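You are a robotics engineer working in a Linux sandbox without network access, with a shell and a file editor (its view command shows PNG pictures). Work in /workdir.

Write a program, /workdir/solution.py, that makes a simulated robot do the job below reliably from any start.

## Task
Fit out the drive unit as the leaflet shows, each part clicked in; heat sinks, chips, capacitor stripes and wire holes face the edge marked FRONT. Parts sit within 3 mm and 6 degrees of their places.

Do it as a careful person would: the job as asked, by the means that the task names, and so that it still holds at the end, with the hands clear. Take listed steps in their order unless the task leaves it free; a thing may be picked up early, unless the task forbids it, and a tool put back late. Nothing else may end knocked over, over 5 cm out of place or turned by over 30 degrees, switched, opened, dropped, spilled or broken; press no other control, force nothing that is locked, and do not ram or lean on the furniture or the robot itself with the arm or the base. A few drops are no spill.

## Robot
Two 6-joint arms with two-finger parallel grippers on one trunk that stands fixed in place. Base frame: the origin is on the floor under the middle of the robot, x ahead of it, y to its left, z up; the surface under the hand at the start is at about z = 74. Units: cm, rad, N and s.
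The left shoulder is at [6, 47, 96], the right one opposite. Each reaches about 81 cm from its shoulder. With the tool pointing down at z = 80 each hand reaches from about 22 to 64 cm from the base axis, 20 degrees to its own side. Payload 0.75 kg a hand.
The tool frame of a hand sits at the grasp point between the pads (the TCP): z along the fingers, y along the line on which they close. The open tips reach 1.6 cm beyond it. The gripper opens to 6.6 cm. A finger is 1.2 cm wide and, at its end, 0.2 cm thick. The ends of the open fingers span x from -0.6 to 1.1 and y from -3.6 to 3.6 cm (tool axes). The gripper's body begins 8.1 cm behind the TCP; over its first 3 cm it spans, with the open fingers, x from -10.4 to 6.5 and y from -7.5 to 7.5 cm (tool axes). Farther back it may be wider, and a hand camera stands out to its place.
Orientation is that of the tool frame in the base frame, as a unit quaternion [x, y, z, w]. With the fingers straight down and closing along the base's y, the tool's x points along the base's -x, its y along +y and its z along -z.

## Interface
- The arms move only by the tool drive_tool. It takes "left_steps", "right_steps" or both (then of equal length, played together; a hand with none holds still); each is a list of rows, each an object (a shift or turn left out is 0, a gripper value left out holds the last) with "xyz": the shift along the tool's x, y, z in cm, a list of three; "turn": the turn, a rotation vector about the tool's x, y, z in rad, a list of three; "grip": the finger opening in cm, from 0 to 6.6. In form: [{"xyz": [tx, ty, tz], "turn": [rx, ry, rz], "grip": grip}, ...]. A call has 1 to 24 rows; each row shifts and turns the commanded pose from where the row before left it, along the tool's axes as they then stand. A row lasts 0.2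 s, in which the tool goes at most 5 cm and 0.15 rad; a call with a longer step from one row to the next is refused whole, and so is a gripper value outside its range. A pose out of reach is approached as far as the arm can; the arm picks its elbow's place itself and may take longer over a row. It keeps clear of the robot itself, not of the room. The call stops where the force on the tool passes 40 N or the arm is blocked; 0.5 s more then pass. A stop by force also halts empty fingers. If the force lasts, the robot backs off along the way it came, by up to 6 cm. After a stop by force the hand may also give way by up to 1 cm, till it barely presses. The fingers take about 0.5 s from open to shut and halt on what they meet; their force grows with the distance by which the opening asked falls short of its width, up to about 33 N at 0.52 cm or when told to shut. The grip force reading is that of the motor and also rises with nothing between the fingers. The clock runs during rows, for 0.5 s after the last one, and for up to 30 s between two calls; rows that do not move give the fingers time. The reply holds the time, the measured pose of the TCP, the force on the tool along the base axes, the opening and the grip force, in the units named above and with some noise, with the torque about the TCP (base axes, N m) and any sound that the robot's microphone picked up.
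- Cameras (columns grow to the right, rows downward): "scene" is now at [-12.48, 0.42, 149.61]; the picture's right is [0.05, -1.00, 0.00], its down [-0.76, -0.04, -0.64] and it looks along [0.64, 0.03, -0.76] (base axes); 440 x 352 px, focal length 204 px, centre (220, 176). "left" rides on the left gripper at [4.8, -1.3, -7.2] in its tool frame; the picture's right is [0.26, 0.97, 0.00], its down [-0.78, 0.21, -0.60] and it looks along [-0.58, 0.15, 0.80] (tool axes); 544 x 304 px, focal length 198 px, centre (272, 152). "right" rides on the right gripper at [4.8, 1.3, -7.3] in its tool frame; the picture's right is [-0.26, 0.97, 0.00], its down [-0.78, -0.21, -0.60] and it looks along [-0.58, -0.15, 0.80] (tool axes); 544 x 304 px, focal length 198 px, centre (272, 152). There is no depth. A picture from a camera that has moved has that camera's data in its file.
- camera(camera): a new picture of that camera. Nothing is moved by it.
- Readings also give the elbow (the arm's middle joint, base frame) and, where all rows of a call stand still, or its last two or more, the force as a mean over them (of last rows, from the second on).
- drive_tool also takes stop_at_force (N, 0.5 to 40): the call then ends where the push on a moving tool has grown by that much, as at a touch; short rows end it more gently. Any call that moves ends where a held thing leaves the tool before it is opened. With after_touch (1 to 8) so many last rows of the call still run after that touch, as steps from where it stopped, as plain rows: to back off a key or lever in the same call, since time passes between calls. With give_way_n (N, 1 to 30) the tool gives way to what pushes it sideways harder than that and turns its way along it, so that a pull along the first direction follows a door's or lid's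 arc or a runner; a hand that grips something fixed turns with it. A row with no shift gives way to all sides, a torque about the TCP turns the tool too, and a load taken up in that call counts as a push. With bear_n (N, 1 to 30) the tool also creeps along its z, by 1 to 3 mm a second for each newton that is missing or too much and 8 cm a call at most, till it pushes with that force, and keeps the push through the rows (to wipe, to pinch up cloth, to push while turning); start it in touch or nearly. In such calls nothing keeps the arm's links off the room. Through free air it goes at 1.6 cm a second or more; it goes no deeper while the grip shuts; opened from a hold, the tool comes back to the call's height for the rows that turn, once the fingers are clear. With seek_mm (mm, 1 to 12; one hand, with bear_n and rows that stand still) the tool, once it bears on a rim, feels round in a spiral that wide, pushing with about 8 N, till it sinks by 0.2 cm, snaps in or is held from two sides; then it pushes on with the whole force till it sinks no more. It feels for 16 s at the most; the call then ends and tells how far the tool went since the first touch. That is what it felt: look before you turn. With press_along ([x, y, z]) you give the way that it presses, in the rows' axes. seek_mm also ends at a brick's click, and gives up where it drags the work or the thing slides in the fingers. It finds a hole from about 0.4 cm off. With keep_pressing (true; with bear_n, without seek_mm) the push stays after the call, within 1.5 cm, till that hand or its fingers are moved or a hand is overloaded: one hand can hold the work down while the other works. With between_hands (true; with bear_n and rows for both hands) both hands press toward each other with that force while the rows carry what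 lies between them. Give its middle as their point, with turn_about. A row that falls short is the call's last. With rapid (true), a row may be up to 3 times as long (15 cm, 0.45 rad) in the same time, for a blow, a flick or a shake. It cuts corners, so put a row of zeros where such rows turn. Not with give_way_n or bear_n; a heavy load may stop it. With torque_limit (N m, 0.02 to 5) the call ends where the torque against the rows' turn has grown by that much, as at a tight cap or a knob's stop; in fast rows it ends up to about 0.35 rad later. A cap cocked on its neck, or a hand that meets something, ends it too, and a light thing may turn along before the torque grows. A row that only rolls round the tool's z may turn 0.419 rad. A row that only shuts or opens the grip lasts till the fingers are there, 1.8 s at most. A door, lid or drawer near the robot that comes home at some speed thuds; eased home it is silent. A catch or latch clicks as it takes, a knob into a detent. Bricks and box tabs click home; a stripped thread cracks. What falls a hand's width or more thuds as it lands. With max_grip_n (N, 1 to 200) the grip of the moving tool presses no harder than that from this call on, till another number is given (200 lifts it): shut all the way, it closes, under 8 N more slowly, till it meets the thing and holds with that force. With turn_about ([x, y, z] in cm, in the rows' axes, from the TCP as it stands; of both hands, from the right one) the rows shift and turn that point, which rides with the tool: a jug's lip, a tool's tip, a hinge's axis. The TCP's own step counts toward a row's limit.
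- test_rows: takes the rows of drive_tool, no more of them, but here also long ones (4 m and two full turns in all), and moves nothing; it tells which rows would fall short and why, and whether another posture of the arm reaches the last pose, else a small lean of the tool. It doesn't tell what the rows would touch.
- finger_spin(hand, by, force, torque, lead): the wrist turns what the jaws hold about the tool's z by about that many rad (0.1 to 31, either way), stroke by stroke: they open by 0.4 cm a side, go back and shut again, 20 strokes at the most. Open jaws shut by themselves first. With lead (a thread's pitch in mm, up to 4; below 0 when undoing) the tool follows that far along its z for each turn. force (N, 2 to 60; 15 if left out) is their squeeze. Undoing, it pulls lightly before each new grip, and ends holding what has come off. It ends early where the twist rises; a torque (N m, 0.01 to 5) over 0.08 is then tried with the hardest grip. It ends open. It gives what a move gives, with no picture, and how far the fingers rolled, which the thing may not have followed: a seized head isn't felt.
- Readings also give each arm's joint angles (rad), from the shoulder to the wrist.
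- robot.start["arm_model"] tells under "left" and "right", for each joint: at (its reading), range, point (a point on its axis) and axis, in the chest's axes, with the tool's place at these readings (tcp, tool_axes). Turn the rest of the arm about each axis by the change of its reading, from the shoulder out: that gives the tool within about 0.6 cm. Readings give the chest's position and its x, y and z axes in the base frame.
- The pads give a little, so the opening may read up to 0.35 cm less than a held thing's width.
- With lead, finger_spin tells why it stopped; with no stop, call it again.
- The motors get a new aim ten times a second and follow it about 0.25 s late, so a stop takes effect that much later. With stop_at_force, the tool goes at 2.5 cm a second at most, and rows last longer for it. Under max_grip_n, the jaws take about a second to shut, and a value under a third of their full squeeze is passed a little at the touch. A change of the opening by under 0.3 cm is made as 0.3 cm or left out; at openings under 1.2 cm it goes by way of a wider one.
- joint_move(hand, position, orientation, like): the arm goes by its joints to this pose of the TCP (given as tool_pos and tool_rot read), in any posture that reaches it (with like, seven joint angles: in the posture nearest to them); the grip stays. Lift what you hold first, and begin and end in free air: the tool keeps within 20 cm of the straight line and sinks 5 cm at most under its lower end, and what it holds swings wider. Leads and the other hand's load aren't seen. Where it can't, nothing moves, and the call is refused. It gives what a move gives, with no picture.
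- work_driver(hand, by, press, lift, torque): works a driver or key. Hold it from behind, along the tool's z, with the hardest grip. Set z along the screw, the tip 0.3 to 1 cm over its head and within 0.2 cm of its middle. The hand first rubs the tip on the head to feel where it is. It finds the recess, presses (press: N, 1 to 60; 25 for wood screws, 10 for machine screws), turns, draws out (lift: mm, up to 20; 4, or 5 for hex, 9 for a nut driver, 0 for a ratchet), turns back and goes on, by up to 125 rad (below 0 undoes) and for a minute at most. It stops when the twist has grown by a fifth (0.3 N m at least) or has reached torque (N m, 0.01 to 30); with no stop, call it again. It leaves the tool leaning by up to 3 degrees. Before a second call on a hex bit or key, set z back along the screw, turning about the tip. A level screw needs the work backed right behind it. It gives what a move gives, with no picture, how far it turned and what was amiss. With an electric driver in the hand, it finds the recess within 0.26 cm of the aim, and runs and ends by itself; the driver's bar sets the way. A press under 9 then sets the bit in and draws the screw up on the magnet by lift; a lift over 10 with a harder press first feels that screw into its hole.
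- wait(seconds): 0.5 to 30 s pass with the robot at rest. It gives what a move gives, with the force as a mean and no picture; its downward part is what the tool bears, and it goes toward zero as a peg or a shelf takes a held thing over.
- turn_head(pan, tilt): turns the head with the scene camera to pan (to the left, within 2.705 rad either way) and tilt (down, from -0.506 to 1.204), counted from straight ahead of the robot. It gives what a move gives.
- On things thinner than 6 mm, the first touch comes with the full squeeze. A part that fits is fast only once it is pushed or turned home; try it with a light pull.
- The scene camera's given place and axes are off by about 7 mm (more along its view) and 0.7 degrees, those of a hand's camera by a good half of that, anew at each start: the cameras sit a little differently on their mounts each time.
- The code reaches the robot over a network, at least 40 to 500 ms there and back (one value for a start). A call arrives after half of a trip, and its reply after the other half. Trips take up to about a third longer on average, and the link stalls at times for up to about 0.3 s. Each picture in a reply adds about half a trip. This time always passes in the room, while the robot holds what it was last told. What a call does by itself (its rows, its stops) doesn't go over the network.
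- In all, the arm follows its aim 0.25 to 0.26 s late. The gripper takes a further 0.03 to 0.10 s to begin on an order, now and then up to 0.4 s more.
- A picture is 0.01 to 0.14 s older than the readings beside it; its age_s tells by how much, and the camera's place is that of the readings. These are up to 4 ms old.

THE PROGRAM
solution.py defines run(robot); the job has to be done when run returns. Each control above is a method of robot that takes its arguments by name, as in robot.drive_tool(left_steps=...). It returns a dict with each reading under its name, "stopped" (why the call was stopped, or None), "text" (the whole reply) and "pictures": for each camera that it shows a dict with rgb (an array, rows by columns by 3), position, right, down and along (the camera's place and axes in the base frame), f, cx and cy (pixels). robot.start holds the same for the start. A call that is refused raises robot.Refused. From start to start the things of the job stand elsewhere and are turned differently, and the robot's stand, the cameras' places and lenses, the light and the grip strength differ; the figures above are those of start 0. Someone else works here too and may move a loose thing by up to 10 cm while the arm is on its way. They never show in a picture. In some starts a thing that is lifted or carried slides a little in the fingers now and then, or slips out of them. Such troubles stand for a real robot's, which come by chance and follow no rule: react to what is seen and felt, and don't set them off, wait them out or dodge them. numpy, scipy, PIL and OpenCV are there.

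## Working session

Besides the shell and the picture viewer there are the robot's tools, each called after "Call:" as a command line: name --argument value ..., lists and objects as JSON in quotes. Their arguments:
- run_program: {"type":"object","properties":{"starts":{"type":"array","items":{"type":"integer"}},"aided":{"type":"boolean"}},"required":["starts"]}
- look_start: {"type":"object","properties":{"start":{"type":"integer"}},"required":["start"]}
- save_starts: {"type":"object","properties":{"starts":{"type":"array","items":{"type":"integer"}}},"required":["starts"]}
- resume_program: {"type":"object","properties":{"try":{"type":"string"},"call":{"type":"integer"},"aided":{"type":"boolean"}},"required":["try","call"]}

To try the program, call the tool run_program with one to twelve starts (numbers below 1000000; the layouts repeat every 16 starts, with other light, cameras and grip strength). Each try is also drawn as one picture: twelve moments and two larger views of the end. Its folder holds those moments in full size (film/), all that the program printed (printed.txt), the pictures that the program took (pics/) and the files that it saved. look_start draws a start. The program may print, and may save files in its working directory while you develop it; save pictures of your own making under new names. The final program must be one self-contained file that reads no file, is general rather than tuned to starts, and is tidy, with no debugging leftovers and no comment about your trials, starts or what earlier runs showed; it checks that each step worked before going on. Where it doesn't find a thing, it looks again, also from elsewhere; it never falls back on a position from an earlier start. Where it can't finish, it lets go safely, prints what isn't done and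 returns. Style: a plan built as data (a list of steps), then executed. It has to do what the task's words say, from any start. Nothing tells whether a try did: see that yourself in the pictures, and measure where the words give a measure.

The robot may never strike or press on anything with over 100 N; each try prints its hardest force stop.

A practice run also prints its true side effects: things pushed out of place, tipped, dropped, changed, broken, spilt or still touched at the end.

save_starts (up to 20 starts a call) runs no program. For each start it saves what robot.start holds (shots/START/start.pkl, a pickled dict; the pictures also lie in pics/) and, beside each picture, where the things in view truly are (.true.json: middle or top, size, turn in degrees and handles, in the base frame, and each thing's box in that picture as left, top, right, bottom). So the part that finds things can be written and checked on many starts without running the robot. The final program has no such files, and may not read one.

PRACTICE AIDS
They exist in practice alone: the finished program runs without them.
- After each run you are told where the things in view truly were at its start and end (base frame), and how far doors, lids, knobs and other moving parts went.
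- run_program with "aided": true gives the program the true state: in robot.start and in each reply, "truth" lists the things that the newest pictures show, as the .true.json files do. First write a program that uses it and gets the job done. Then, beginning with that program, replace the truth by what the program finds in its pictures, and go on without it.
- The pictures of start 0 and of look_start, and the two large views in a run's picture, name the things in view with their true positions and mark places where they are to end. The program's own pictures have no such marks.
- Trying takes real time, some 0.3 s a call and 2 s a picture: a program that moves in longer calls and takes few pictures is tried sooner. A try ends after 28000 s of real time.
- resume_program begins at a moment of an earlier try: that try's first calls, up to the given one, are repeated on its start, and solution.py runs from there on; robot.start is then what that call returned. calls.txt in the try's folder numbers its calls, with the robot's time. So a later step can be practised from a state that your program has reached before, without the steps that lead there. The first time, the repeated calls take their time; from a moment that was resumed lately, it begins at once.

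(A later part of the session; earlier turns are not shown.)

```bash
cd /workdir && cat src/f_body.py src/h_plan.py
```

```text
# ---------------------------------------------------------------- moving

BACK_OFF, LIFT = 5.5, 6.0


class Setback(Exception):
    """Something did not go as meant; the step is taken up again from what is seen then."""


def eased(length):
    """Fractions of a way that is this many full rows long, starting and ending gently."""
    for count in itertools.count(1):
        speeds = np.minimum(np.minimum(np.arange(1, count + 1), np.arange(count, 0, -1)) / 3, 1)
        if speeds.sum() >= length:
            return np.cumsum(speeds) / speeds.sum()


class Body:
    """The two arms and their moves."""

    def __init__(self, robot, room):
        self.robot, self.room = robot, room
        self.arms = [Arm(name, robot.start) for name in ('left', 'right')]
        self.chance, self.clicks = np.random.default_rng(0), 0

    def other(self, arm):
        return self.arms[arm is self.arms[0]]

    def note(self, reply):
        for arm in self.arms:
            arm.note(reply)
            if reply['stopped']:
                arm.aim, arm.strain = arm.reading, np.zeros(6)
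        self.clicks += 'snap' in reply['text']
        return reply

    def play(self, arm, rows, **options):
        try:
            return self.note(self.robot.drive_tool(**{f'{arm.name}_steps': rows}, **options))
        except self.robot.Refused as refusal:
            raise Setback(str(refusal)) from None

    def drive(self, arm, aims, grip=None):
        """Plays commanded poses, one to a row."""
        for first in range(0, len(aims), 24):
            poses = [arm.aim, *aims[first:first + 24]]
            steps = [step_between(a, b).tolist() for a, b in zip(poses, poses[1:])]
            rows = [dict(xyz=step[:3], turn=step[3:]) for step in steps]
            if grip is not None and first == 0:
                rows[0]['grip'] = float(grip)
            reply = self.play(arm, rows)
            if reply['stopped']:
                raise Setback(reply['stopped'])
            if 'out of reach' in reply['text']:
                # A stop makes the commanded pose known again.
                arm.aim = arm.reading
                self.play(arm, [dict(xyz=[0, 0, -0.25])] * 4 + [dict(xyz=[0, 0, 0.25])] * 4, stop_at_force=0.5)
                raise Setback(f'the {arm.name} arm fell short')
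            arm.aim = poses[-1]
            for change in np.diff(arm.angles(np.array(poses)), axis=0):
                arm.strain = np.clip(arm.strain + change, -PLAY, PLAY)
        return reply

    def grip(self, arm, gap, rows=1):
        return self.drive(arm, [arm.aim] * rows, gap)

    def line(self, start, end, speed):
        step = step_between(start, end)
        return [stepped(start, step * t) for t in eased(max(norm(step[:3]) / speed, norm(step[3:]) / 0.1))]

    def swing(self, arm, way):
        """Commanded poses along a way through joint angles."""
        aims = []
        for a, b in zip(way, way[1:]):
            samples = arm.counted(np.linspace(a, b, 9))
            length = 8 * max(max(d / 4.6, r / 0.142) for d, r in map(apart, samples, samples[1:]))
            aims += list(arm.counted(a + eased(length)[:, None] * (b - a)))
        return aims

    def room_for(self, arm, joints, gap, boxes):
        """For each set of joint angles the gaps to the known things, to what may lie about and to the other arm."""
        other, balls = self.other(arm), arm_balls(arm, joints, gap)
        others = arm_balls(other, other.joints, other.gap)
        return np.stack([clearance(boxes, balls), clearance([CLUTTER], balls), gap_between(balls, others)], -1)

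    def way_to(self, arm, start, goal, gap):
        """Joint angles to pass through so that the arm stays clear."""
        boxes = self.room.boxes()
        ends = np.minimum(self.room_for(arm, np.array([start, goal]), gap, boxes), 2.8)

        def shortfall(way):
            joints = np.vstack([np.linspace(a, b, 2 + int(np.abs(b - a) @ (30, 30, 20, 10, 10, 5))) for a, b in zip(way, way[1:])])
            places = arm.links(joints)[2][:, :3, 3]
            wanted = np.minimum(ends + 0.25 * cdist(places, places[[0, -1]])[..., None] - 0.3, 2.8).min(1)
            return (wanted - self.room_for(arm, joints, gap, boxes)).max()

        def raised(joints, by, fold):
            return np.clip(joints + (0, -by - fold, 1.6 * fold, 0, by - 0.6 * fold, 0), LOWEST, HIGHEST)

        ways = [[start, goal]]
        for by, fold in ((0.1, 0), (0.1, 0.2), (0.22, 0), (0.22, 0.35), (0.35, 0.6)):
            a, b = raised(start, by, fold), raised(goal, by, fold)
            ways += [[start, b, goal], [start, a, goal], [start, a, b, goal]]
        for _ in range(25):
            a, b = (raised(j + self.chance.normal(0, 0.2, 6), *self.chance.uniform(0, 0.4, 2)) for j in (start, goal))
            ways.append([start, a, b, goal])
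        tried = []
        for way in ways:
            tried.append(shortfall(way))
            if tried[-1] <= 0:
                break
        if min(tried) > 1.5:
            raise Setback(f'no clear way for the {arm.name} arm')
        return ways[np.argmin(tried)]

    def travel(self, arm, pose, grip=None):
        """Goes through free air to a pose, roughly."""
        start, goal = arm.angles(arm.aim) + arm.errors[:6], arm.joints_for(pose)
        if slack(goal) < -0.1:
            raise Setback(f'out of reach for the {arm.name} arm')
        way = self.way_to(arm, start, goal, arm.gap if grip is None else grip)
        self.drive(arm, self.swing(arm, way), grip)

    def glide(self, arm, pose, speed=1.5, grip=None):
        """Goes straight to a pose, commanding each soft joint as far ahead as it will trail."""
        poses = [arm.reading] + self.line(arm.reading, arm.counted(arm.joints_for(pose)), speed)
        joints = arm.angles(np.array(poses))
        lead, strain, aims = arm.lead, arm.strain, []
        for before, after in zip(joints, joints[1:]):
            change = after - before
            strain = np.clip(strain + np.where(np.abs(change) > 0.001, 12 * change, 0), -PLAY, PLAY)
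            aims += [before + lead + strain] * (not aims) + [after + lead + strain]
        return self.drive(arm, list(arm.links(np.array(aims))[2]), grip)

    def nudge(self, arm, change):
        """Turns joints a little, taking up their play first."""
        strain = np.clip(arm.strain + 8 * change, -PLAY, PLAY)
        return self.turn(arm, change + (strain - arm.strain) * (1, 0.75, 0, 1, 1, 1))

    def turn(self, arm, change, rows=1):
        joints = arm.angles(arm.aim) + np.linspace(0, change, rows + 1)[1:]
        return self.drive(arm, list(arm.links(joints)[2]))

    def relax(self, arm, lead):
        """Stops pushing, given the lead that the arm had in free air."""
        self.turn(arm, arm.angles(arm.reading) + lead - arm.angles(arm.aim), 3)
        arm.strain = np.zeros(6)

    def settle(self, arm, pose, point=TIP, within=(0.1, 0.1, 0.12), moves=5):
        """Brings a point of the hand to where it would be at a pose, or as low as it gets without pushing."""
        lead, free = arm.lead, max(arm.push, 2.5)
        for _ in range(moves):
            miss = carry(pose, point) - carry(arm.pose, point)
            LOG('  settle', miss, dstep(arm.pose, pose)[3:])  #D
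            if norm(miss / (0.4, 0.4, 0.9)) > 1 or apart(arm.pose, pose)[1] > 2 * DEG:
                self.glide(arm, pose, 1.0)
            elif norm(miss[:2] / within[:2]) > 1 or abs(miss[2]) > within[2]:
                self.nudge(arm, arm.change_for(point, miss if abs(miss[2]) > within[2] else miss[:2]))
            else:
                break
            above = (carry(arm.pose, point) - carry(pose, point))[2]
            if arm.push > free + 4.5:
                LOG('  touch', arm.push, above)  #D
                self.relax(arm, lead)
                pose = shifted(pose, np.clip(above + 0.08, 0.08, 0.8) * Z)
        if norm((carry(pose, point) - carry(arm.pose, point)) / np.add(within, (0.5, 0.5, 0.9))) > 1:
            raise Setback(f'the {arm.name} hand does not get to its place')

    def press(self, arm, foot, goal, rim, force):
        """Steers the foot of a held part down past a rim to a place and pushes, up to a force; tells whether it clicked."""
        sink, push = arm.change_for(foot, -Z), -arm.slopes(foot)[2] / STIFFNESS
        lead, spring, clicks = arm.lead, sink[1] / push[1], self.clicks
        load, share, pauses, owed = 0.0, 0.8, 5, -0.5 * arm.strain * (0, 0, 1, 0, 0, 0)
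        for _ in range(32):
            miss = goal - carry(arm.pose, foot)
            steering = load < 4 and -miss[2] > rim - 0.35
            step = 0.22 if steering else 0.3 if load < 5 else 0.45
            if steering and pauses and -miss[2] < rim + 0.45 and norm(miss[:2]) > 0.14:
                step, pauses = 0.04, pauses - 1
            aside = arm.change_for(foot, 0.75 * miss[:2] * steering)
            play = np.clip(arm.strain + 8 * aside, -PLAY, PLAY) - arm.strain
            ahead = step * (share * sink + (1 - share) * spring * push * (load > 1))
            change = aside + play * (1, 0, 0, 0, 0, 0) + owed + ahead
            change[1] = step * sink[1]
            self.turn(arm, change, 2)
            felt, sunk = arm.push - 2, goal[2] - miss[2] - carry(arm.pose, foot)[2]
            gained = max(0.0, min(load + (step - sunk) * spring, felt)) - load
            load, share = load + gained, np.clip(sunk / step, 0.15, 0.9) if step > 0.1 else 0.7
            owed = gained * push + (sunk * sink - ahead) * (not steering)
            LOG('  press', carry(arm.pose, foot) - goal, 'load', load, felt, step)  #D
            if self.clicks > clicks or load > force or felt > force + 6 or miss[2] + sunk > 1.0:
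                break
        self.relax(arm, lead)
        return self.clicks > clicks

    def lift(self, arm):
        """Raises a hand, first with a light pull; tells whether what it holds came along."""
        start, lead = arm.pose, arm.lead
        for _ in range(2):
            self.glide(arm, shifted(start, 1.3 * Z))
            if arm.pose[2, 3] > start[2, 3] + 0.55:
                self.glide(arm, shifted(start, LIFT * Z))
                return True
        self.relax(arm, lead)
        return False

    def viewpoint(self, arm, place, distance=10.0, unlike=()):
        """A clear pose from which the arm's camera sees a place, not along the given lines of sight; or None."""
        away = place - arm.shoulder
        tilts, spins = (a.ravel() * DEG for a in np.meshgrid(np.arange(-15, 76, 15), np.arange(0, 360, 20)))
        rots = rot_z(np.arctan2(away[1], away[0])) @ turns(1, -tilts) @ turns(2, spins) @ DOWN
        poses = poses_of(place - rots @ (0.9 - 0.08 * distance, 0, distance), rots)
        joints = arm.joints_for(poses)
        costs = 3 * tilts ** 2 + 0.4 * np.abs(joints - arm.joints).max(1)
        sights = place - (poses @ arm.mount)[:, :3, 3]
        for sight in unlike:
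            costs += 25 * (sights @ sight / norm(sights, axis=1) / norm(sight) - 0.8).clip(0)
        boxes = self.room.boxes()
        for i in np.argsort(costs):
            if slack(joints[i]) > 0 and self.room_for(arm, joints[i], arm.gap, boxes).min() > 2.4:
                return poses[i]
        return None

    def park(self, arm, grip=None):
        pose = pose_of((33, 46 * arm.side, 97), DOWN)
        if apart(arm.pose, pose)[0] > 5:
            self.travel(arm, pose, grip)


# ---------------------------------------------------------------- choosing grips and routes

# Tool poses in a part's frame, the widths that the fingers meet and what speaks against each grip.
Grips = namedtuple('Grips', 'poses widths costs')
SET_DOWN, HAND_OVER = 2.5, 3.0


def some(grips, which):
    return Grips(*(field[which] for field in grips))


def alone(grip):
    return Grips(*(np.array([field]) for field in grip))


def pinches_of(kind):
    """Where a part can be pinched: the line on which the fingers close, the point, the width and a cost."""
    (x, y, z), middle = kind.shape.high - kind.shape.low, kind.shape.middle
    if kind.sort == 'card':
        return [(Y, (0, middle[1], 3.9), y, 0), (X, (0, 0, 4.0), x, 2.5), (Z, (0, 0, z / 2), z, 3)] + [
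            (Y, (side * 1.6, middle[1], height), y, cost) for side in (-1, 1) for height, cost in ((3.9, 0.8), (2.8, 1.2))]
    if kind.sort == 'relay':
        return [(X, (0, 0, 2.5), x, 0), (Y, (0, 0, 2.5), y, 0.1), (X, (0, 0, 1.4), x, 0.5), (Y, (0, 0, 1.4), y, 0.5)]
    if kind.sort == 'capacitor':
        return [(rot_z(a * DEG) @ X, (0, 0, 2.6), x, 0) for a in range(0, 180, 30)] + [(X, (0, 0, 1.1), x, 1), (Z, middle, z, 1)]
    if kind.sort == 'choke':
        return [(rot_z(a * DEG) @ X, (0, 0, 1.75), 2.7, 0.5 * (a % 90 > 0)) for a in range(0, 180, 45)] + [(Z, middle, z, 2)]
    if kind.sort == 'fuse':
        return [(Y, (0, 0, 2.45), y, 0), (X, (0, 0, 2.25), x, 0.3), (Z, (0.8, 0, z / 2), z, 3)]
    return [(Y, (0, 0, 1.8), y, 0), (X, (0, 0, 1.8), x, 0.1), (Z, middle, z, 1)]


@lru_cache(None)
def grips_of(name):
    kind, grips = KINDS[name], []
    for line, point, width, cost in pinches_of(kind):
        for angle, flip in itertools.product(np.arange(0, 360, 7.5) * DEG, (1, -1)):
            along = rot_of(line * angle) @ (X if line[2] else -Z)
            rot = np.c_[np.cross(flip * line, along), flip * line, along]
            for depth in (0.5, 0.2, -0.05) if kind.sort == 'fuse' else (0.5, -0.05) if cost > 2 else (0.5,):
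                grips.append((pose_of(point + depth * along - rot @ TIP, rot), width, cost + 0.5 - depth))
    return Grips(*map(np.array, zip(*grips)))


def backed_off(poses, by=BACK_OFF):
    """Tool poses drawn back halfway between along the fingers and straight up."""
    way = Z - poses[..., :3, 2]
    return poses_of(poses[..., :3, 3] + by * way / (norm(way, axis=-1, keepdims=True) + 1e-9), poses[..., :3, :3])


def opening(widths, spare):
    return np.minimum(widths + spare, OPEN)


def squeeze(room, least, enough, most):
    """A cost that grows up to most as the room shrinks from enough to least, and is endless below that."""
    return np.where(room < least, np.inf, most * ((enough - room) / (enough - least)).clip(0) ** 2)


def inverses(poses):
    rots = np.swapaxes(poses[..., :3, :3], -1, -2)
    return poses_of(-(rots @ poses[..., :3, 3:])[..., 0], rots)


def finger_gaps(poses, widths, others):
    """How far fingers at these poses and widths stay from those of a hand at the origin, as both open and shut."""
    gaps = []
    for spare in (0, 1.2):
        x, y, z, _ = placed(poses, hand_balls(1, widths + spare, TIPS)).T
        back, out = 1.6 - z, np.abs(y) - others / 2
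        sides = [-back, x - 0.735 - 0.22 * back, -0.215 - 0.333 * back - x, out - 0.75 - 0.403 * back, -out]
        gaps.append(np.max(sides, 0).min(0, initial=np.inf))
    return np.minimum(*gaps)


def sharing_costs(side, givers, takers):
    """What speaks against two hands holding a part at once, for each pair of grips."""
    costs = np.full((len(givers.poses), len(takers.poses)), np.inf, 'f')
    bodies = placed(takers.poses, hand_balls(-side, 0, BODY))
    for row, pose, width in zip(costs, givers.poses, givers.widths):
        room = gap_between(bodies, placed(pose, hand_balls(side, 0, BODY)))
        able = np.flatnonzero((room > 1) & (takers.poses[:, :3, 2] @ pose[:3, 2] < 0.45))
        relative, widths = inverse(pose) @ takers.poses[able], takers.widths[able]
        tips = np.minimum(finger_gaps(relative, widths, width), finger_gaps(inverses(relative), width, widths))
        row[able] = squeeze(room[able], 1, 4, 1) + squeeze(tips, 0.3, 0.9, 3)
    return costs


class Planner:
    """Finds the cheapest way for a part into its socket: directly, by setting it down or by handing it over."""

    def __init__(self, body, step, whim=0.0):
        self.body, self.room, self.kind = body, body.room, KINDS[step.part]
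        grips = grips_of(step.part)
        self.grips = grips._replace(costs=grips.costs + whim * body.chance.random(len(grips.costs)))
        self.seats = self.room.board @ seat_of(step) @ twins_of(self.kind)
        self.boxes, self.tables, self.trim = self.room.boxes(), {}, 0.0

    @cached_property
    def rests(self):
        """Poses in which the part can be set down on a free spot."""
        grid = np.array([(x, y, TABLE + 1, 0) for x in range(29, 56, 2) for y in range(-40, 41, 2)])
        grid = grid[clearance([box for box in self.boxes if box is not BENCH], grid[:, None], 5) > 4.2, :3]
        spots = np.unique(cdist([(32, 0), (46, 0), (32, 14), (32, -14), (36, 30)], grid[:, :2]).argmin(1))
        shape, sort = self.kind.shape, self.kind.sort
        faces = [FACES[2], FACES[4]] if sort in ('card', 'fuse') else FACES[:1] if sort == 'capacitor' else [FACES[0], FACES[2], FACES[3]]
        rots = [rot_z(yaw * DEG) @ face for face in faces for yaw in range(0, 360, 30)]
        return np.array([pose_of((*spot[:2], TABLE - ((shape.quads - shape.middle) @ rot[2]).min()) - rot @ shape.middle, rot)
                         for spot in grid[spots] for rot in rots])

    def stances(self, arm, grips, places, boxes, lean, which=np.s_[:], trim=0.0):
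        """What speaks against each grip (columns) on the part in each place (rows); trim cuts the gripper's margin."""
        poses = (places[:, None] @ grips.poses).reshape(-1, 4, 4)
        costs = np.full(len(poses), np.inf)
        able = np.flatnonzero(poses[:, 2, 2] < -0.2)
        able = able[slack(arm.joints_for(poses[able])) > 0]
        poses, widths = poses[able], grips.widths[able % len(grips.widths)]
        way = np.array([poses, backed_off(poses, 2), backed_off(poses), pose_of(LIFT * Z) @ poses])
        joints = arm.joints_for(way)
        hands = placed(way, hand_balls(arm.side, opening(widths, 0.7), which))
        hands[:, :, BODY, 3] -= trim
        low = hands[0, :, :, 2] - hands[0, :, :, 3] - TABLE
        things = [box for box in boxes if box is not BENCH]
        costs[able] = (lean * np.arccos(-poses[:, 2, 2].clip(-1)) ** 2 + 0.4 * poses[:, 2, :3] @ arm.mount[:3, 2] + 0.4
                       + squeeze(slack(joints).min(0), -0.03, 0.2, 1) + squeeze(-np.ptp(joints, axis=0).max(-1), -1, -0.4, 1)
                       + squeeze(low.min(1), 0.05, 0.3, 0.5) + squeeze(low[:, BODY].min(1), 0, 2, 0.7)
                       + squeeze(clearance(things, hands, 0.7).min(0), -0.35, 0.7, 5)
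                       + squeeze(clearance(boxes, link_balls(arm, joints[0]), 1.5), 0, 1.5, 1))
        return costs.reshape(len(places), -1)

    def options(self, arm, grips, changes):
        """Per grip the costs of finishing by way of each seat, each rest and each grip of the other hand."""
        sights = (grips.poses @ arm.mount)[:, :3, 3] - self.kind.shape.middle
        foot_hidden = squeeze(norm(sights[:, :2], axis=1) / norm(sights, axis=1), 0, 0.45, 2)
        tables = [(self.stances(arm, grips, self.seats, self.boxes, 2.5) + foot_hidden).T]
        if changes:
            again = np.min([(self.resting(hand, self.grips) + self.finishing(hand, changes - 1)).min(1) for hand in self.body.arms], 0)
            tables.append(SET_DOWN + self.resting(arm, grips).T + again + 10 * (self.kind.sort == 'card'))
            later = self.finishing(self.body.other(arm), changes - 1)
            best = np.argsort(later)[:min(np.isfinite(later).sum(), 160)]
            tables.append(np.full((len(grips.poses), len(later)), np.inf))
            tables[2][:, best] = HAND_OVER + later[best] + sharing_costs(-arm.side, some(self.grips, best), grips).T
        return [table + grips.costs[:, None] for table in tables]

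    def resting(self, arm, grips):
        if grips is not self.grips or arm not in self.tables:
            costs = self.stances(arm, grips, self.rests, self.boxes, 1.0, np.s_[:17])
            return self.tables.setdefault(arm, costs) if grips is self.grips else costs
        return self.tables[arm]

    def finishing(self, arm, changes):
        if (arm, changes) not in self.tables:
            self.tables[arm, changes] = np.hstack(self.options(arm, self.grips, changes)).min(1)
        return self.tables[arm, changes]

    def picking(self, part, arm, poses, grips):
        return self.stances(arm, grips, poses, self.room.boxes(part), 1.0, trim=self.trim)

    def pick_cost(self, part, arm, pose, grip):
        return self.picking(part, arm, pose[None], alone(grip))[0, 0]

    def best_pick(self, parts, skews=(0,)):
        """The part to take, the arm, by how much the shutting fingers have to turn the part, and the grip."""
        picks = []
        for part, arm in itertools.product(parts, self.body.arms):
            costs = self.picking(part, arm, np.array([part.turned(skew) for skew in skews]), self.grips)
            picks += [(part, arm, skew, row + 2 * (skew != 0) + 10 * abs(skew)) for skew, row in zip(skews, costs)]
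        if len(skews) == 1 and min(costs.min() for *_, costs in picks) > 3.5:
            return self.best_pick(parts, np.arange(-36, 37, 9) * DEG)
        for changes in range(3):
            totals = np.array([costs + self.finishing(arm, changes) for _, arm, _, costs in picks])
            if totals.min() < 4 + 5 * changes:
                break
        if np.isinf(totals.min()):
            if self.trim > 1:
                raise Setback(f'no grip leads from the {parts[0].name} to its socket')
            self.trim += 0.7
            return self.best_pick(parts, skews)
        which, grip = np.unravel_index(totals.argmin(), totals.shape)
        LOG(' plan', changes, totals.min(), 'pick', picks[which][3][grip], 'skew', picks[which][2] / DEG, picks[which][1].name, gname(self.grips, grip))  #D
        return *picks[which][:3], some(self.grips, grip)

    def best_move(self, arm, regrip):
        """What to do with the part in a hand: 'seat' or 'rest' with its pose there, or 'pass' with that and a grip."""
        grip = Grips(inverse(arm.hold), arm.gap + 0.1, 0)
        for changes in range(3):
            costs = np.hstack(self.options(arm, alone(grip), changes))[0]
            costs[:len(self.seats)] += 12 * regrip
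            for i in np.argsort(costs)[:12]:
                if costs[i] >= (3.5, 8.5, np.inf)[changes]:
                    break
                LOG(' move', changes, costs[i], i)  #D
                if i < len(self.seats):
                    return 'seat', inverse(self.room.board) @ self.seats[i]
                i -= len(self.seats)
                if i < len(self.rests):
                    return 'rest', self.rests[i]
                taken = some(self.grips, i - len(self.rests))
                pose = self.meeting(arm, grip, taken)
                if pose is not None:
                    return 'pass', pose, taken
        return 'rest', self.any_rest(arm)

    def any_rest(self, arm):
        """A pose in which the held part touches the mat at a free spot, with the fingers pointing down."""
        spot = min(self.rests[:, :3, 3], key=lambda spot: abs(norm(spot[:2] - arm.shoulder[:2]) - 42))
        pose = pose_of(spot, DOWN @ arm.hold[:3, :3])
        return shifted(pose, (TABLE - carry(pose, self.kind.shape.quads)[..., 2].min()) * Z)

    def meeting(self, giver, given, taken):
        """A pose of the part in which both hands reach their grips, or None."""
        chance, taker, count = self.body.chance, self.body.other(giver), 9000
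        poses = poses_of(chance.uniform((26, -24, 81), (50, 24, 96), (count, 3)), Rotation.from_quat(chance.normal(size=(count, 4))).as_matrix())
        for spread in (1, 0.4, 0):
            costs = np.zeros(len(poses))
            for arm, grip, back in ((giver, given, 0), (taker, taken, 0), (giver, given, BACK_OFF), (taker, taken, BACK_OFF)):
                hands = poses @ grip.poses @ pose_of(-back * Z)
                joints = arm.joints_for(hands)
                able = slack(joints) > 0.05
                poses, hands, joints = poses[able], hands[able], joints[able]
                balls = np.concatenate([placed(hands, hand_balls(arm.side, 3, np.s_[:17])), link_balls(arm, joints)], 1)
                costs = (costs[able] + squeeze(slack(joints), 0, 0.4, 1) + 0.03 * (joints[:, [3, 5]] ** 2).sum(1)
                         + squeeze(clearance(self.boxes + [CLUTTER], balls, 4), 2, 4, 0.5))
            middles = poses[:, :3, :3] @ self.kind.shape.middle + poses[:, :3, 3]
            costs += (0.05 * (middles[:, 2] - TABLE) + 0.06 * (30 - middles[:, 0]).clip(0)
                      + 0.2 * (4 - self.room.off_board(middles)).clip(0, 6)
                      + squeeze(clearance(self.boxes + [CLUTTER], placed(poses, part_balls(self.kind.shape))), 2, 3, 0.5))
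            if not np.isfinite(costs).any():
                return None
            best = poses[np.argsort(costs)[:10]]
            nudges = chance.normal(0, spread, (80, 1, 6)) * (np.arange(80) > 0)[:, None, None]
            poses = (best @ poses_of(3 * nudges[..., :3], Rotation.from_rotvec(0.2 * nudges[:, 0, 3:]).as_matrix()[:, None])).reshape(-1, 4, 4)
        LOG(' meeting', costs.min(), best[0][:3, 3])  #D
        return best[0]
```

```bash
cd /workdir && cat src/i_work.py; cat tmp/dev.py
```

```text
# ---------------------------------------------------------------- doing the work

TRIES = 16
EMPTY = 0.08
ROUND = ('capacitor', 'choke')
SLIDES = list(itertools.product(np.linspace(-1.05, 1.05, 7), np.linspace(-1.5, 1.5, 6), np.linspace(-0.26, 0.26, 5)))


def centred(kind, hold, pinch):
    """A part's pose in the hand once the pads have squared it up and brought it to their middle."""
    line = hold[:3, :3] @ pinch[:3, 1]
    if kind.sort in ROUND and abs(pinch[2, 1]) < 0.5:
        line = Y - hold[1, 2] * hold[:3, 2]
    point = carry(hold @ pinch, PADS)
    return pose_of(point * (1, 0, 1), rot_of(np.cross(line, Y))) @ pose_of(-point) @ hold


def fit_held(arm, view, leeway, slides=((0, 0, 0),)):
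    """The best fit of the part in a hand, starting from each of these slides (x, z, swivel) between the pads."""
    part, pads = arm.part, inverse(arm.mount) @ pose_of(PADS)
    lie = pose_of(-PADS) @ centred(part.kind, arm.hold, arm.pinch)
    rolls, back = part.kind.sort in ROUND, adjoint(inverse(lie))
    doubt = back @ np.diag((0.1 * leeway, 0.04, 0.1 * leeway, 0.01, (0.07 if rolls else 0.03) * leeway, 0.01)) ** 2 @ back.T
    doubt[5, 5] += rolls * (0.03 * leeway) ** 2
    fit = partial(Fit, view, part.shape, prior=np.linalg.inv(doubt), expected=pads @ lie)
    rough = sorted((fit(pads @ pose_of((x, 0, z), rot_y(swivel)) @ lie, (2, 2)) for x, z, swivel in slides), key=Fit.evidence)
    return max((fit(each.pose, (2, 2, 1, 1)) for each in rough[-1 - len(rough) // 25:]), key=Fit.evidence)


def has_slid(shape, firm, loose, odds):
    """Whether a loose fit puts a part elsewhere than a firm one does, and is that much better."""
    moved = np.abs(carry(firm.pose, shape.corners) - carry(loose.pose, shape.corners)).max()
    LOG('  hold', 'firm', firm.match, round(firm.evidence()), 'loose', loose.match, round(loose.evidence()), dstep(firm.pose, loose.pose))  #D
    return moved > 0.22 and loose.evidence() > odds * max(firm.evidence(), 0) + 50


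def fit_offered(giver, view, pose, leeway):
    """The fit of a part that the other hand holds out near a pose; its distance is better known than seen."""
    shape, expected = giver.part.shape, inverse(view.pose) @ pose
    sight, about = shape.middle - inverse(expected)[:3, 3], adjoint(pose_of(-shape.middle))
    prior = belief(np.eye(3), leeway, 0.02 * leeway)
    prior[:3, :3] += np.outer(sight, sight) / (0.07 * norm(sight)) ** 2
    hand = slide(view, hand_shape(giver.gap, 3, giver.part, giver.hold), expected @ inverse(giver.hold), 2, 50 * leeway)[1]
    starts = (expected, hand @ giver.hold, slide(view, shape, expected, 2, 50 * leeway)[1])
    return max((Fit(view, shape, start, (2, 2, 2, 1, 1, 1), about.T @ prior @ about, expected) for start in starts), key=Fit.evidence)


class Fitter:
    """Carries out the steps of the plan."""

    def __init__(self, robot):
        self.room = Room()
        self.body = Body(robot, self.room)
        self.eyes = Eyes(self.body)
        self.presses, self.inspections, self.unsure = 0, 0, False

    def go(self, arm, pose, grip=None):
        """Travels to a pose, with the other arm out of the way."""
        self.body.park(self.body.other(arm))
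        self.body.travel(arm, pose, grip)

    def take(self, arm, part, pose, grip, excess):
        """Shuts the fingers on a part that is at a pose; tells whether their opening fits it."""
        self.body.grip(arm, 0)
        LOG('  shut', arm.gap, grip.widths, dstep(inverse(grip.poses), inverse(arm.pose) @ pose))  #D
        if not max(EMPTY, 0.6 * grip.widths - 0.6) < arm.gap < grip.widths + excess:
            return False
        arm.part, arm.pinch, arm.hold = part, grip.poses, centred(part.kind, inverse(arm.pose) @ pose, grip.poses)
        self.presses, self.inspections, self.unsure = 0, 0, False
        return True

    def let_go(self, arm, away, spare=0.8):
        """Opens the fingers a little and draws the hand back to a pose."""
        arm.part = None
        self.body.grip(arm, opening(arm.gap, spare + 0.1))
        self.body.glide(arm, away)

    def view_held(self, arm):
        if arm.gap < EMPTY:
            raise Setback(f'the {arm.part.name} left the fingers')
        return self.eyes.view(arm)

    def check_hold(self, arm, leeway=0.4):
        """Takes a picture and corrects the pose of the part in a hand by it; raises if the part seems to have slid."""
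        view, up = self.view_held(arm), arm.pose[2, :3]
        firm = fit_held(arm, view, leeway)
        loose = fit_held(arm, view, 4, [(-up[0] * by, -up[2] * by, 0) for by in (0, 0.35, 0.7, 1.05)])
        view.im = overlay(view, arm.part.shape, firm.pose); SAVE('hold', view.im)  #D
        if has_slid(arm.part.shape, firm, loose, 1.1 + 0.4 * self.inspections):
            self.unsure = True
            raise Setback(f'the {arm.part.name} may have slid')
        arm.hold = arm.mount @ firm.pose
        return view

    def inspect(self, arm):
        """Finds how a part lies in the hand, from two pictures over the bare mat laid on each other."""
        views = []
        for spin in (-0.25, 0.25):
            self.body.travel(arm, pose_of((33, 46 * arm.side, 94), rot_z(spin) @ DOWN))
            views.append(self.view_held(arm))
        view = views[1]
        view.rgb = cv2.addWeighted(views[0].rgb, 0.5, view.rgb, 0.5, 0)
        firm, loose = fit_held(arm, view, 1), fit_held(arm, view, 4, SLIDES)
        old = arm.hold  #D
        arm.hold = arm.mount @ (loose if has_slid(arm.part.shape, firm, loose, 1.07) else firm).pose
        LOG('  INSPECTED', dstep(old, arm.hold)); SAVE('hold', overlay(view, arm.part.shape, inverse(arm.mount) @ arm.hold))  #D
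        self.unsure, self.inspections = False, self.inspections + 1

    def pick(self, planner, planned, arm, skew, grip):
        body, cost = self.body, planner.pick_cost(planned, arm, planned.turned(skew), grip)
        self.go(arm, backed_off(planned.turned(skew) @ grip.poses), opening(grip.widths, 3.5))
        part = self.eyes.read(self.eyes.view(arm), planned)
        if not part:
            self.eyes.lost.append(planned.middle)
            raise Setback(f'the {planned.name} is not where it was')
        if len(part.rivals) > 1 and part.looks < 4:
            return self.eyes.make_sure(part)
        pose = min(part.turned(skew) @ twins_of(part.kind), key=lambda twin: apart(twin, planned.turned(skew))[1])
        LOG('  cost', cost, planner.pick_cost(part, arm, pose, grip), 'sunk', part.sunk)  #D
        if not part.like(planned, 0.15, 1) or norm(part.middle - planned.middle) > 1.5:
            return None
        if planner.pick_cost(part, arm, pose, grip) > cost + 0.3 * part.looks:
            return None
        spares = np.array([1.6, 1.3, 1.0, 0.7]) + 3 * abs(skew)
        boxes = [box for box in self.room.boxes(part) if box is not BENCH]
        room = clearance(boxes, placed(backed_off(pose @ grip.poses, 0.3), hand_balls(arm.side, opening(grip.widths, spares))))
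        gap = opening(grip.widths, spares[np.argmax(np.minimum(room, 0.5) + spares / 5 * (room > 0.2))])
        pose = shifted(pose, -0.8 * part.sunk * Z)
        goal = pose @ grip.poses
        body.glide(arm, backed_off(goal, 2.6), grip=gap)
        body.settle(arm, backed_off(goal, 2.3), within=(0.15, 0.15, 0.6), moves=2)
        body.settle(arm, goal)
        if not self.take(arm, part, pose, grip, 0.5):
            body.grip(arm, gap)
            raise Setback(f'the fingers missed the {part.name}')
        self.room.parts.remove(part)
        if not body.lift(arm):
            self.let_go(arm, backed_off(goal))
            raise Setback(f'the {part.name} does not come up')
        return self.check_hold(arm, 1 + 20 * abs(skew))

    def set_down(self, arm, pose):
        body, part = self.body, arm.part
        self.go(arm, shifted(pose @ inverse(arm.hold), LIFT * Z))
        self.check_hold(arm)
        body.settle(arm, shifted(pose @ inverse(arm.hold), 0.8 * Z), within=(1, 1, 0.6), moves=2)
        body.press(arm, arm.hold[:3, 3], np.r_[carry(arm.pose, arm.hold[:3, 3])[:2], pose[2, 3]], -1, 4)
        rested = self.room.lying(part.name, pose_of((arm.pose @ arm.hold)[:3, 3], pose[:3, :3]))
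        rested.score, rested.rivals = 1.0, [rested]
        self.room.add(rested)
        self.let_go(arm, backed_off(arm.pose), 1.4)

    def hand_over(self, giver, pose, grip):
        body, taker, part, away = self.body, self.body.other(giver), giver.part, pose_of(-BACK_OFF * Z)
        self.go(giver, pose @ inverse(giver.hold))
        self.check_hold(giver)
        pose = giver.pose @ giver.hold
        body.travel(taker, pose @ grip.poses @ away, opening(grip.widths, 3.0))
        for leeway, back in ((0.6, 2.5), (0.3, 0)):
            view = self.eyes.view(taker, offer=True)
            fit = fit_offered(giver, view, pose, leeway)
            LOG('  offered', fit.match, dstep(pose, view.pose @ fit.pose)); SAVE('offer', overlay(view, part.shape, fit.pose))  #D
            if fit.match < 0.35:
                raise Setback(f'the {taker.name} hand does not make out the {part.name}')
            pose = view.pose @ fit.pose
            goal = pose @ grip.poses @ pose_of(-back * Z)
            body.glide(taker, goal, grip=opening(grip.widths, 1.3))
            body.settle(taker, goal, within=np.full(3, 0.12 + 0.08 * back), moves=4)
        if giver.gap < EMPTY or not self.take(taker, part, pose, grip, 0.1):
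            self.let_go(taker, taker.pose @ away, max(grip.widths - taker.gap, 0) + 1.2)
            raise Setback(f'the {taker.name} hand missed the {part.name}')
        self.let_go(giver, giver.pose @ away, 1.2)
        body.park(giver)
        self.check_hold(taker, 1.5)

    def insert(self, arm, seat, step):
        body, rim = self.body, KINDS[step.part].socket.top - FLOOR
        self.go(arm, shifted(self.room.board @ seat @ inverse(arm.hold), LIFT * Z))
        for height, within in ((1.9, (0.3, 0.3, 0.7)), (0.8, (0.15, 0.15, 0.5))):
            pose = self.eyes.keep_board(view := self.check_hold(arm)) @ seat
            SAVE('hold', overlay(view, board_shape(self.room.filled), view.fit.pose, im=view.im, col=(255, 255, 0)))  #D
            over = shifted(pose @ inverse(arm.hold), (rim + height) * Z)
            if norm((over - arm.pose)[:2, 3]) > 1:
                body.glide(arm, shifted(over, (arm.pose - over)[2, 3] * Z))
            body.settle(arm, over, arm.hold[:3, 3], within)
        LOG('  over', dstep(pose, arm.pose @ arm.hold))  #D
        # The camera judges worst how far the part lies along the pads, so later presses try to both sides.
        aside = np.cross(arm.pose[:3, 1], Z) * (0, 0, -0.25, 0.25)[self.presses % 4]
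        self.presses, self.inspections, self.unsure = self.presses + 1, 0, True
        clicked = body.press(arm, arm.hold[:3, 3], pose[:3, 3] + aside, rim, min(21 + 3 * self.presses, 28))
        LOG('  SEEN', step.part, clicked, dstep(pose, arm.pose @ arm.hold), 'lean', np.arccos(-arm.pose[2, 2]) / DEG, truly(step, arm))  #D
        if not clicked and body.lift(arm):
            raise Setback(f'the {step.part} did not click in')
        if not clicked and (arm.pose @ arm.hold - pose)[2, 3] > 0.35:
            raise Setback(f'the {step.part} is jammed')
        self.room.filled += (step,)
        self.let_go(arm, backed_off(arm.pose))

    def advance(self, step, whim):
        """Does the next thing that brings a step nearer to its end; tells whether it is done."""
        arm = next((arm for arm in self.body.arms if arm.part), None)
        if arm and self.unsure:
            self.inspect(arm)
        elif arm:
            move, *details = Planner(self.body, step, whim).best_move(arm, self.presses >= 4)
            {'seat': partial(self.insert, step=step), 'rest': self.set_down, 'pass': self.hand_over}[move](arm, *details)
        else:
            self.eyes.search(step.part)
            parts = [part for part in self.room.parts if part.name == step.part]
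            if not parts:
                raise Setback(f'no {step.part} is in sight')
            planner = Planner(self.body, step, whim)
            self.pick(planner, *planner.best_pick(parts))
        return step in self.room.filled

    def recover(self):
        """Notes a part that has been lost, and draws the hands back from each other and from the bench."""
        body = self.body
        for arm in body.arms:
            if arm.part and arm.gap < EMPTY:
                place = carry(arm.pose, TIP)
                self.eyes.lost.append(np.r_[place[:2], self.room.heights(place[None]) + 1])
                arm.part = None
        for arm in sorted(body.arms, key=lambda arm: bool(arm.part)):
            low = TABLE + 8 - carry(arm.pose, TIP)[2]
            with suppress(Setback):
                if apart(arm.pose, body.other(arm).pose)[0] < 7:
                    body.glide(arm, arm.pose @ pose_of(-BACK_OFF * Z))
                elif low > 1:
                    body.glide(arm, shifted(arm.pose, low * Z) if arm.part else backed_off(arm.pose, low + 1))

    def persist(self, attempt):
        """Repeats an attempt, with more variety after each setback, until it tells that it is done."""
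        setbacks = 0
        for _ in range(4 * TRIES):
            try:
                if attempt(0.4 * setbacks):
                    return True
            except Setback as setback:
                print(setback)
                LOG('SETBACK', setback)  #D
                self.recover()
                setbacks += 1
                if setbacks == TRIES:
                    break
        return False

    def prepare(self, _):
        if self.eyes.scene is None:
            self.eyes.get_bearings()
        self.eyes.search()
        return True

    def clear_away(self, _):
        """Puts down what is still held and takes the hands out of the way."""
        for arm in self.body.arms:
            if arm.part:
                step = next(step for step in PLAN if step.part == arm.part.name)
                self.set_down(arm, Planner(self.body, step).any_rest(arm))
            self.body.park(arm, OPEN)
        return True


def run(robot):
    robot = record(robot)  #D
    fitter = Fitter(robot)
    if fitter.persist(fitter.prepare):
        for step in PLAN:
            LOG('STEP', step, 'cpu', time.process_time())  #D
            if not fitter.persist(partial(fitter.advance, step)):
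                if fitter.persist(fitter.clear_away): continue  #D
                break
    fitter.persist(fitter.clear_away)
    left = [step.part for step in PLAN if step not in fitter.room.filled]
    print('Not fitted: ' + ', '.join(left) if left else 'All parts are clicked in.')
    LOG('END', left, 'cpu', time.process_time())  #D
import pickle,time,os
np.set_printoptions(precision=2,suppress=True,linewidth=200)
class Rec:
    def __init__(s,robot):
        s.r=robot;s.start=robot.start;s.Refused=robot.Refused;s.f=open('rec.pkl','wb');s.n=0;s.last=robot.start;s.seen=list(robot.start.get('truth',[]))
        pickle.dump(('start',{},robot.start),s.f);s.t=0
    def __getattr__(s,name):
        def call(**k):
            r=getattr(s.r,name)(**k);s.n+=1;pickle.dump((name,k,r),s.f);s.f.flush()
            if 'time' in r:s.last=r;s.t=r['time']
            if 'truth' in r:s.truth=r['truth']
            x=[l for l in r.get('text','').split('\n') if l and not l.startswith(('time','left_','right_','chest','head','left joints','right joints','stops so'))]
            if x and name!='camera':LOG('   <<',x)
            return r
        return call
LOGF=None
def LOG(*a):
    global LOGF
    if LOGF is None:LOGF=open('log.txt','w')
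    print('%d %.0f'%(REC.n,REC.t),*[round(float(x),2) if isinstance(x,(float,np.floating)) else x for x in a],file=LOGF,flush=True)
def dstep(a,b):
    s=step_between(a,b);s[3:]/=DEG;return s
def overlay(view,shape,pose,S=2,im=None,col=(255,0,255)):
    if im is None: im=cv2.resize((255*(view.rgb/255.)**.75).astype('uint8'),None,fx=S,fy=S,interpolation=cv2.INTER_CUBIC)
    ids=np.r_[0,shape.patch+1][draw(carry(pose,shape.quads),view.f*S,view.cx*S,view.cy*S,view.width*S,view.height*S)[0]]
    e=(ids!=np.roll(ids,1,0))|(ids!=np.roll(ids,1,1)); im[e]=im[e]*.5+np.array(col)*.5
    return im
def SAVE(name,im):
    os.makedirs('dbg',exist_ok=True);cv2.imwrite(f'dbg/{REC.n:04d}_{name}.jpg',im[...,::-1],[1,88])
def tname(n):
    for a,b in(('two',2),('three',3),('four',4),('five',5)):n=n.replace(a,str(b))
    return n
def gname(G,i=...):
    P=G.poses[i];return 'close%s along%s tip%s'%(P[:3,1].round(1)+0,P[:3,2].round(2)+0,carry(P,TIP).round(1)+0)
def print(*a,**k):
    import builtins
    if not a or not isinstance(a[0],Setback):builtins.print(*a,**k)
def record(robot):
    global REC,TRIES
    TRIES=10
    REC=Rec(robot);return REC
def truly(step,arm):
    if 'truth' not in REC.start:return ''
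    REC.camera(camera=arm.name)
    T=getattr(REC,'truth',[]);b=[t for t in T if t['name']=='drive unit']
    if not b:return ''
    S=inverse(pose_of((*b[0]['centre'][:2],74),rot_z(b[0]['yaw']*DEG))@seat_of(step))
    return [('true',carry(S,t['centre'])-t['size'][2]/2*Z,(t['yaw']-b[0]['yaw']+45)%90-45,t['tilt']) for t in T if tname(t['name'])==step.part and norm(carry(S,t['centre'])[:2])<2]
def freeze(o):
    if isinstance(o,Part):return ('Part',{k:freeze(v) for k,v in o.__dict__.items() if k not in('kind','shape','rivals')},[None if r is o else (r.name,r.pose,r.info,r.score) for r in o.rivals])
    if isinstance(o,(Box,Step)):return (type(o).__name__,tuple(o))
    if isinstance(o,(list,tuple)):return ('list' if isinstance(o,list) else 'tuple',[freeze(x) for x in o])
    return ('raw',o)
SNAPF=None
def SNAP(eyes):
    global SNAPF
    if SNAPF is None:SNAPF=open('snap.pkl','wb')
    b=eyes.body
    pickle.dump((REC.n,[{k:freeze(v) for k,v in o.__dict__.items() if k not in('body','robot','room','arms')} for o in (eyes,b,b.room,*b.arms)]),SNAPF);SNAPF.flush()
```

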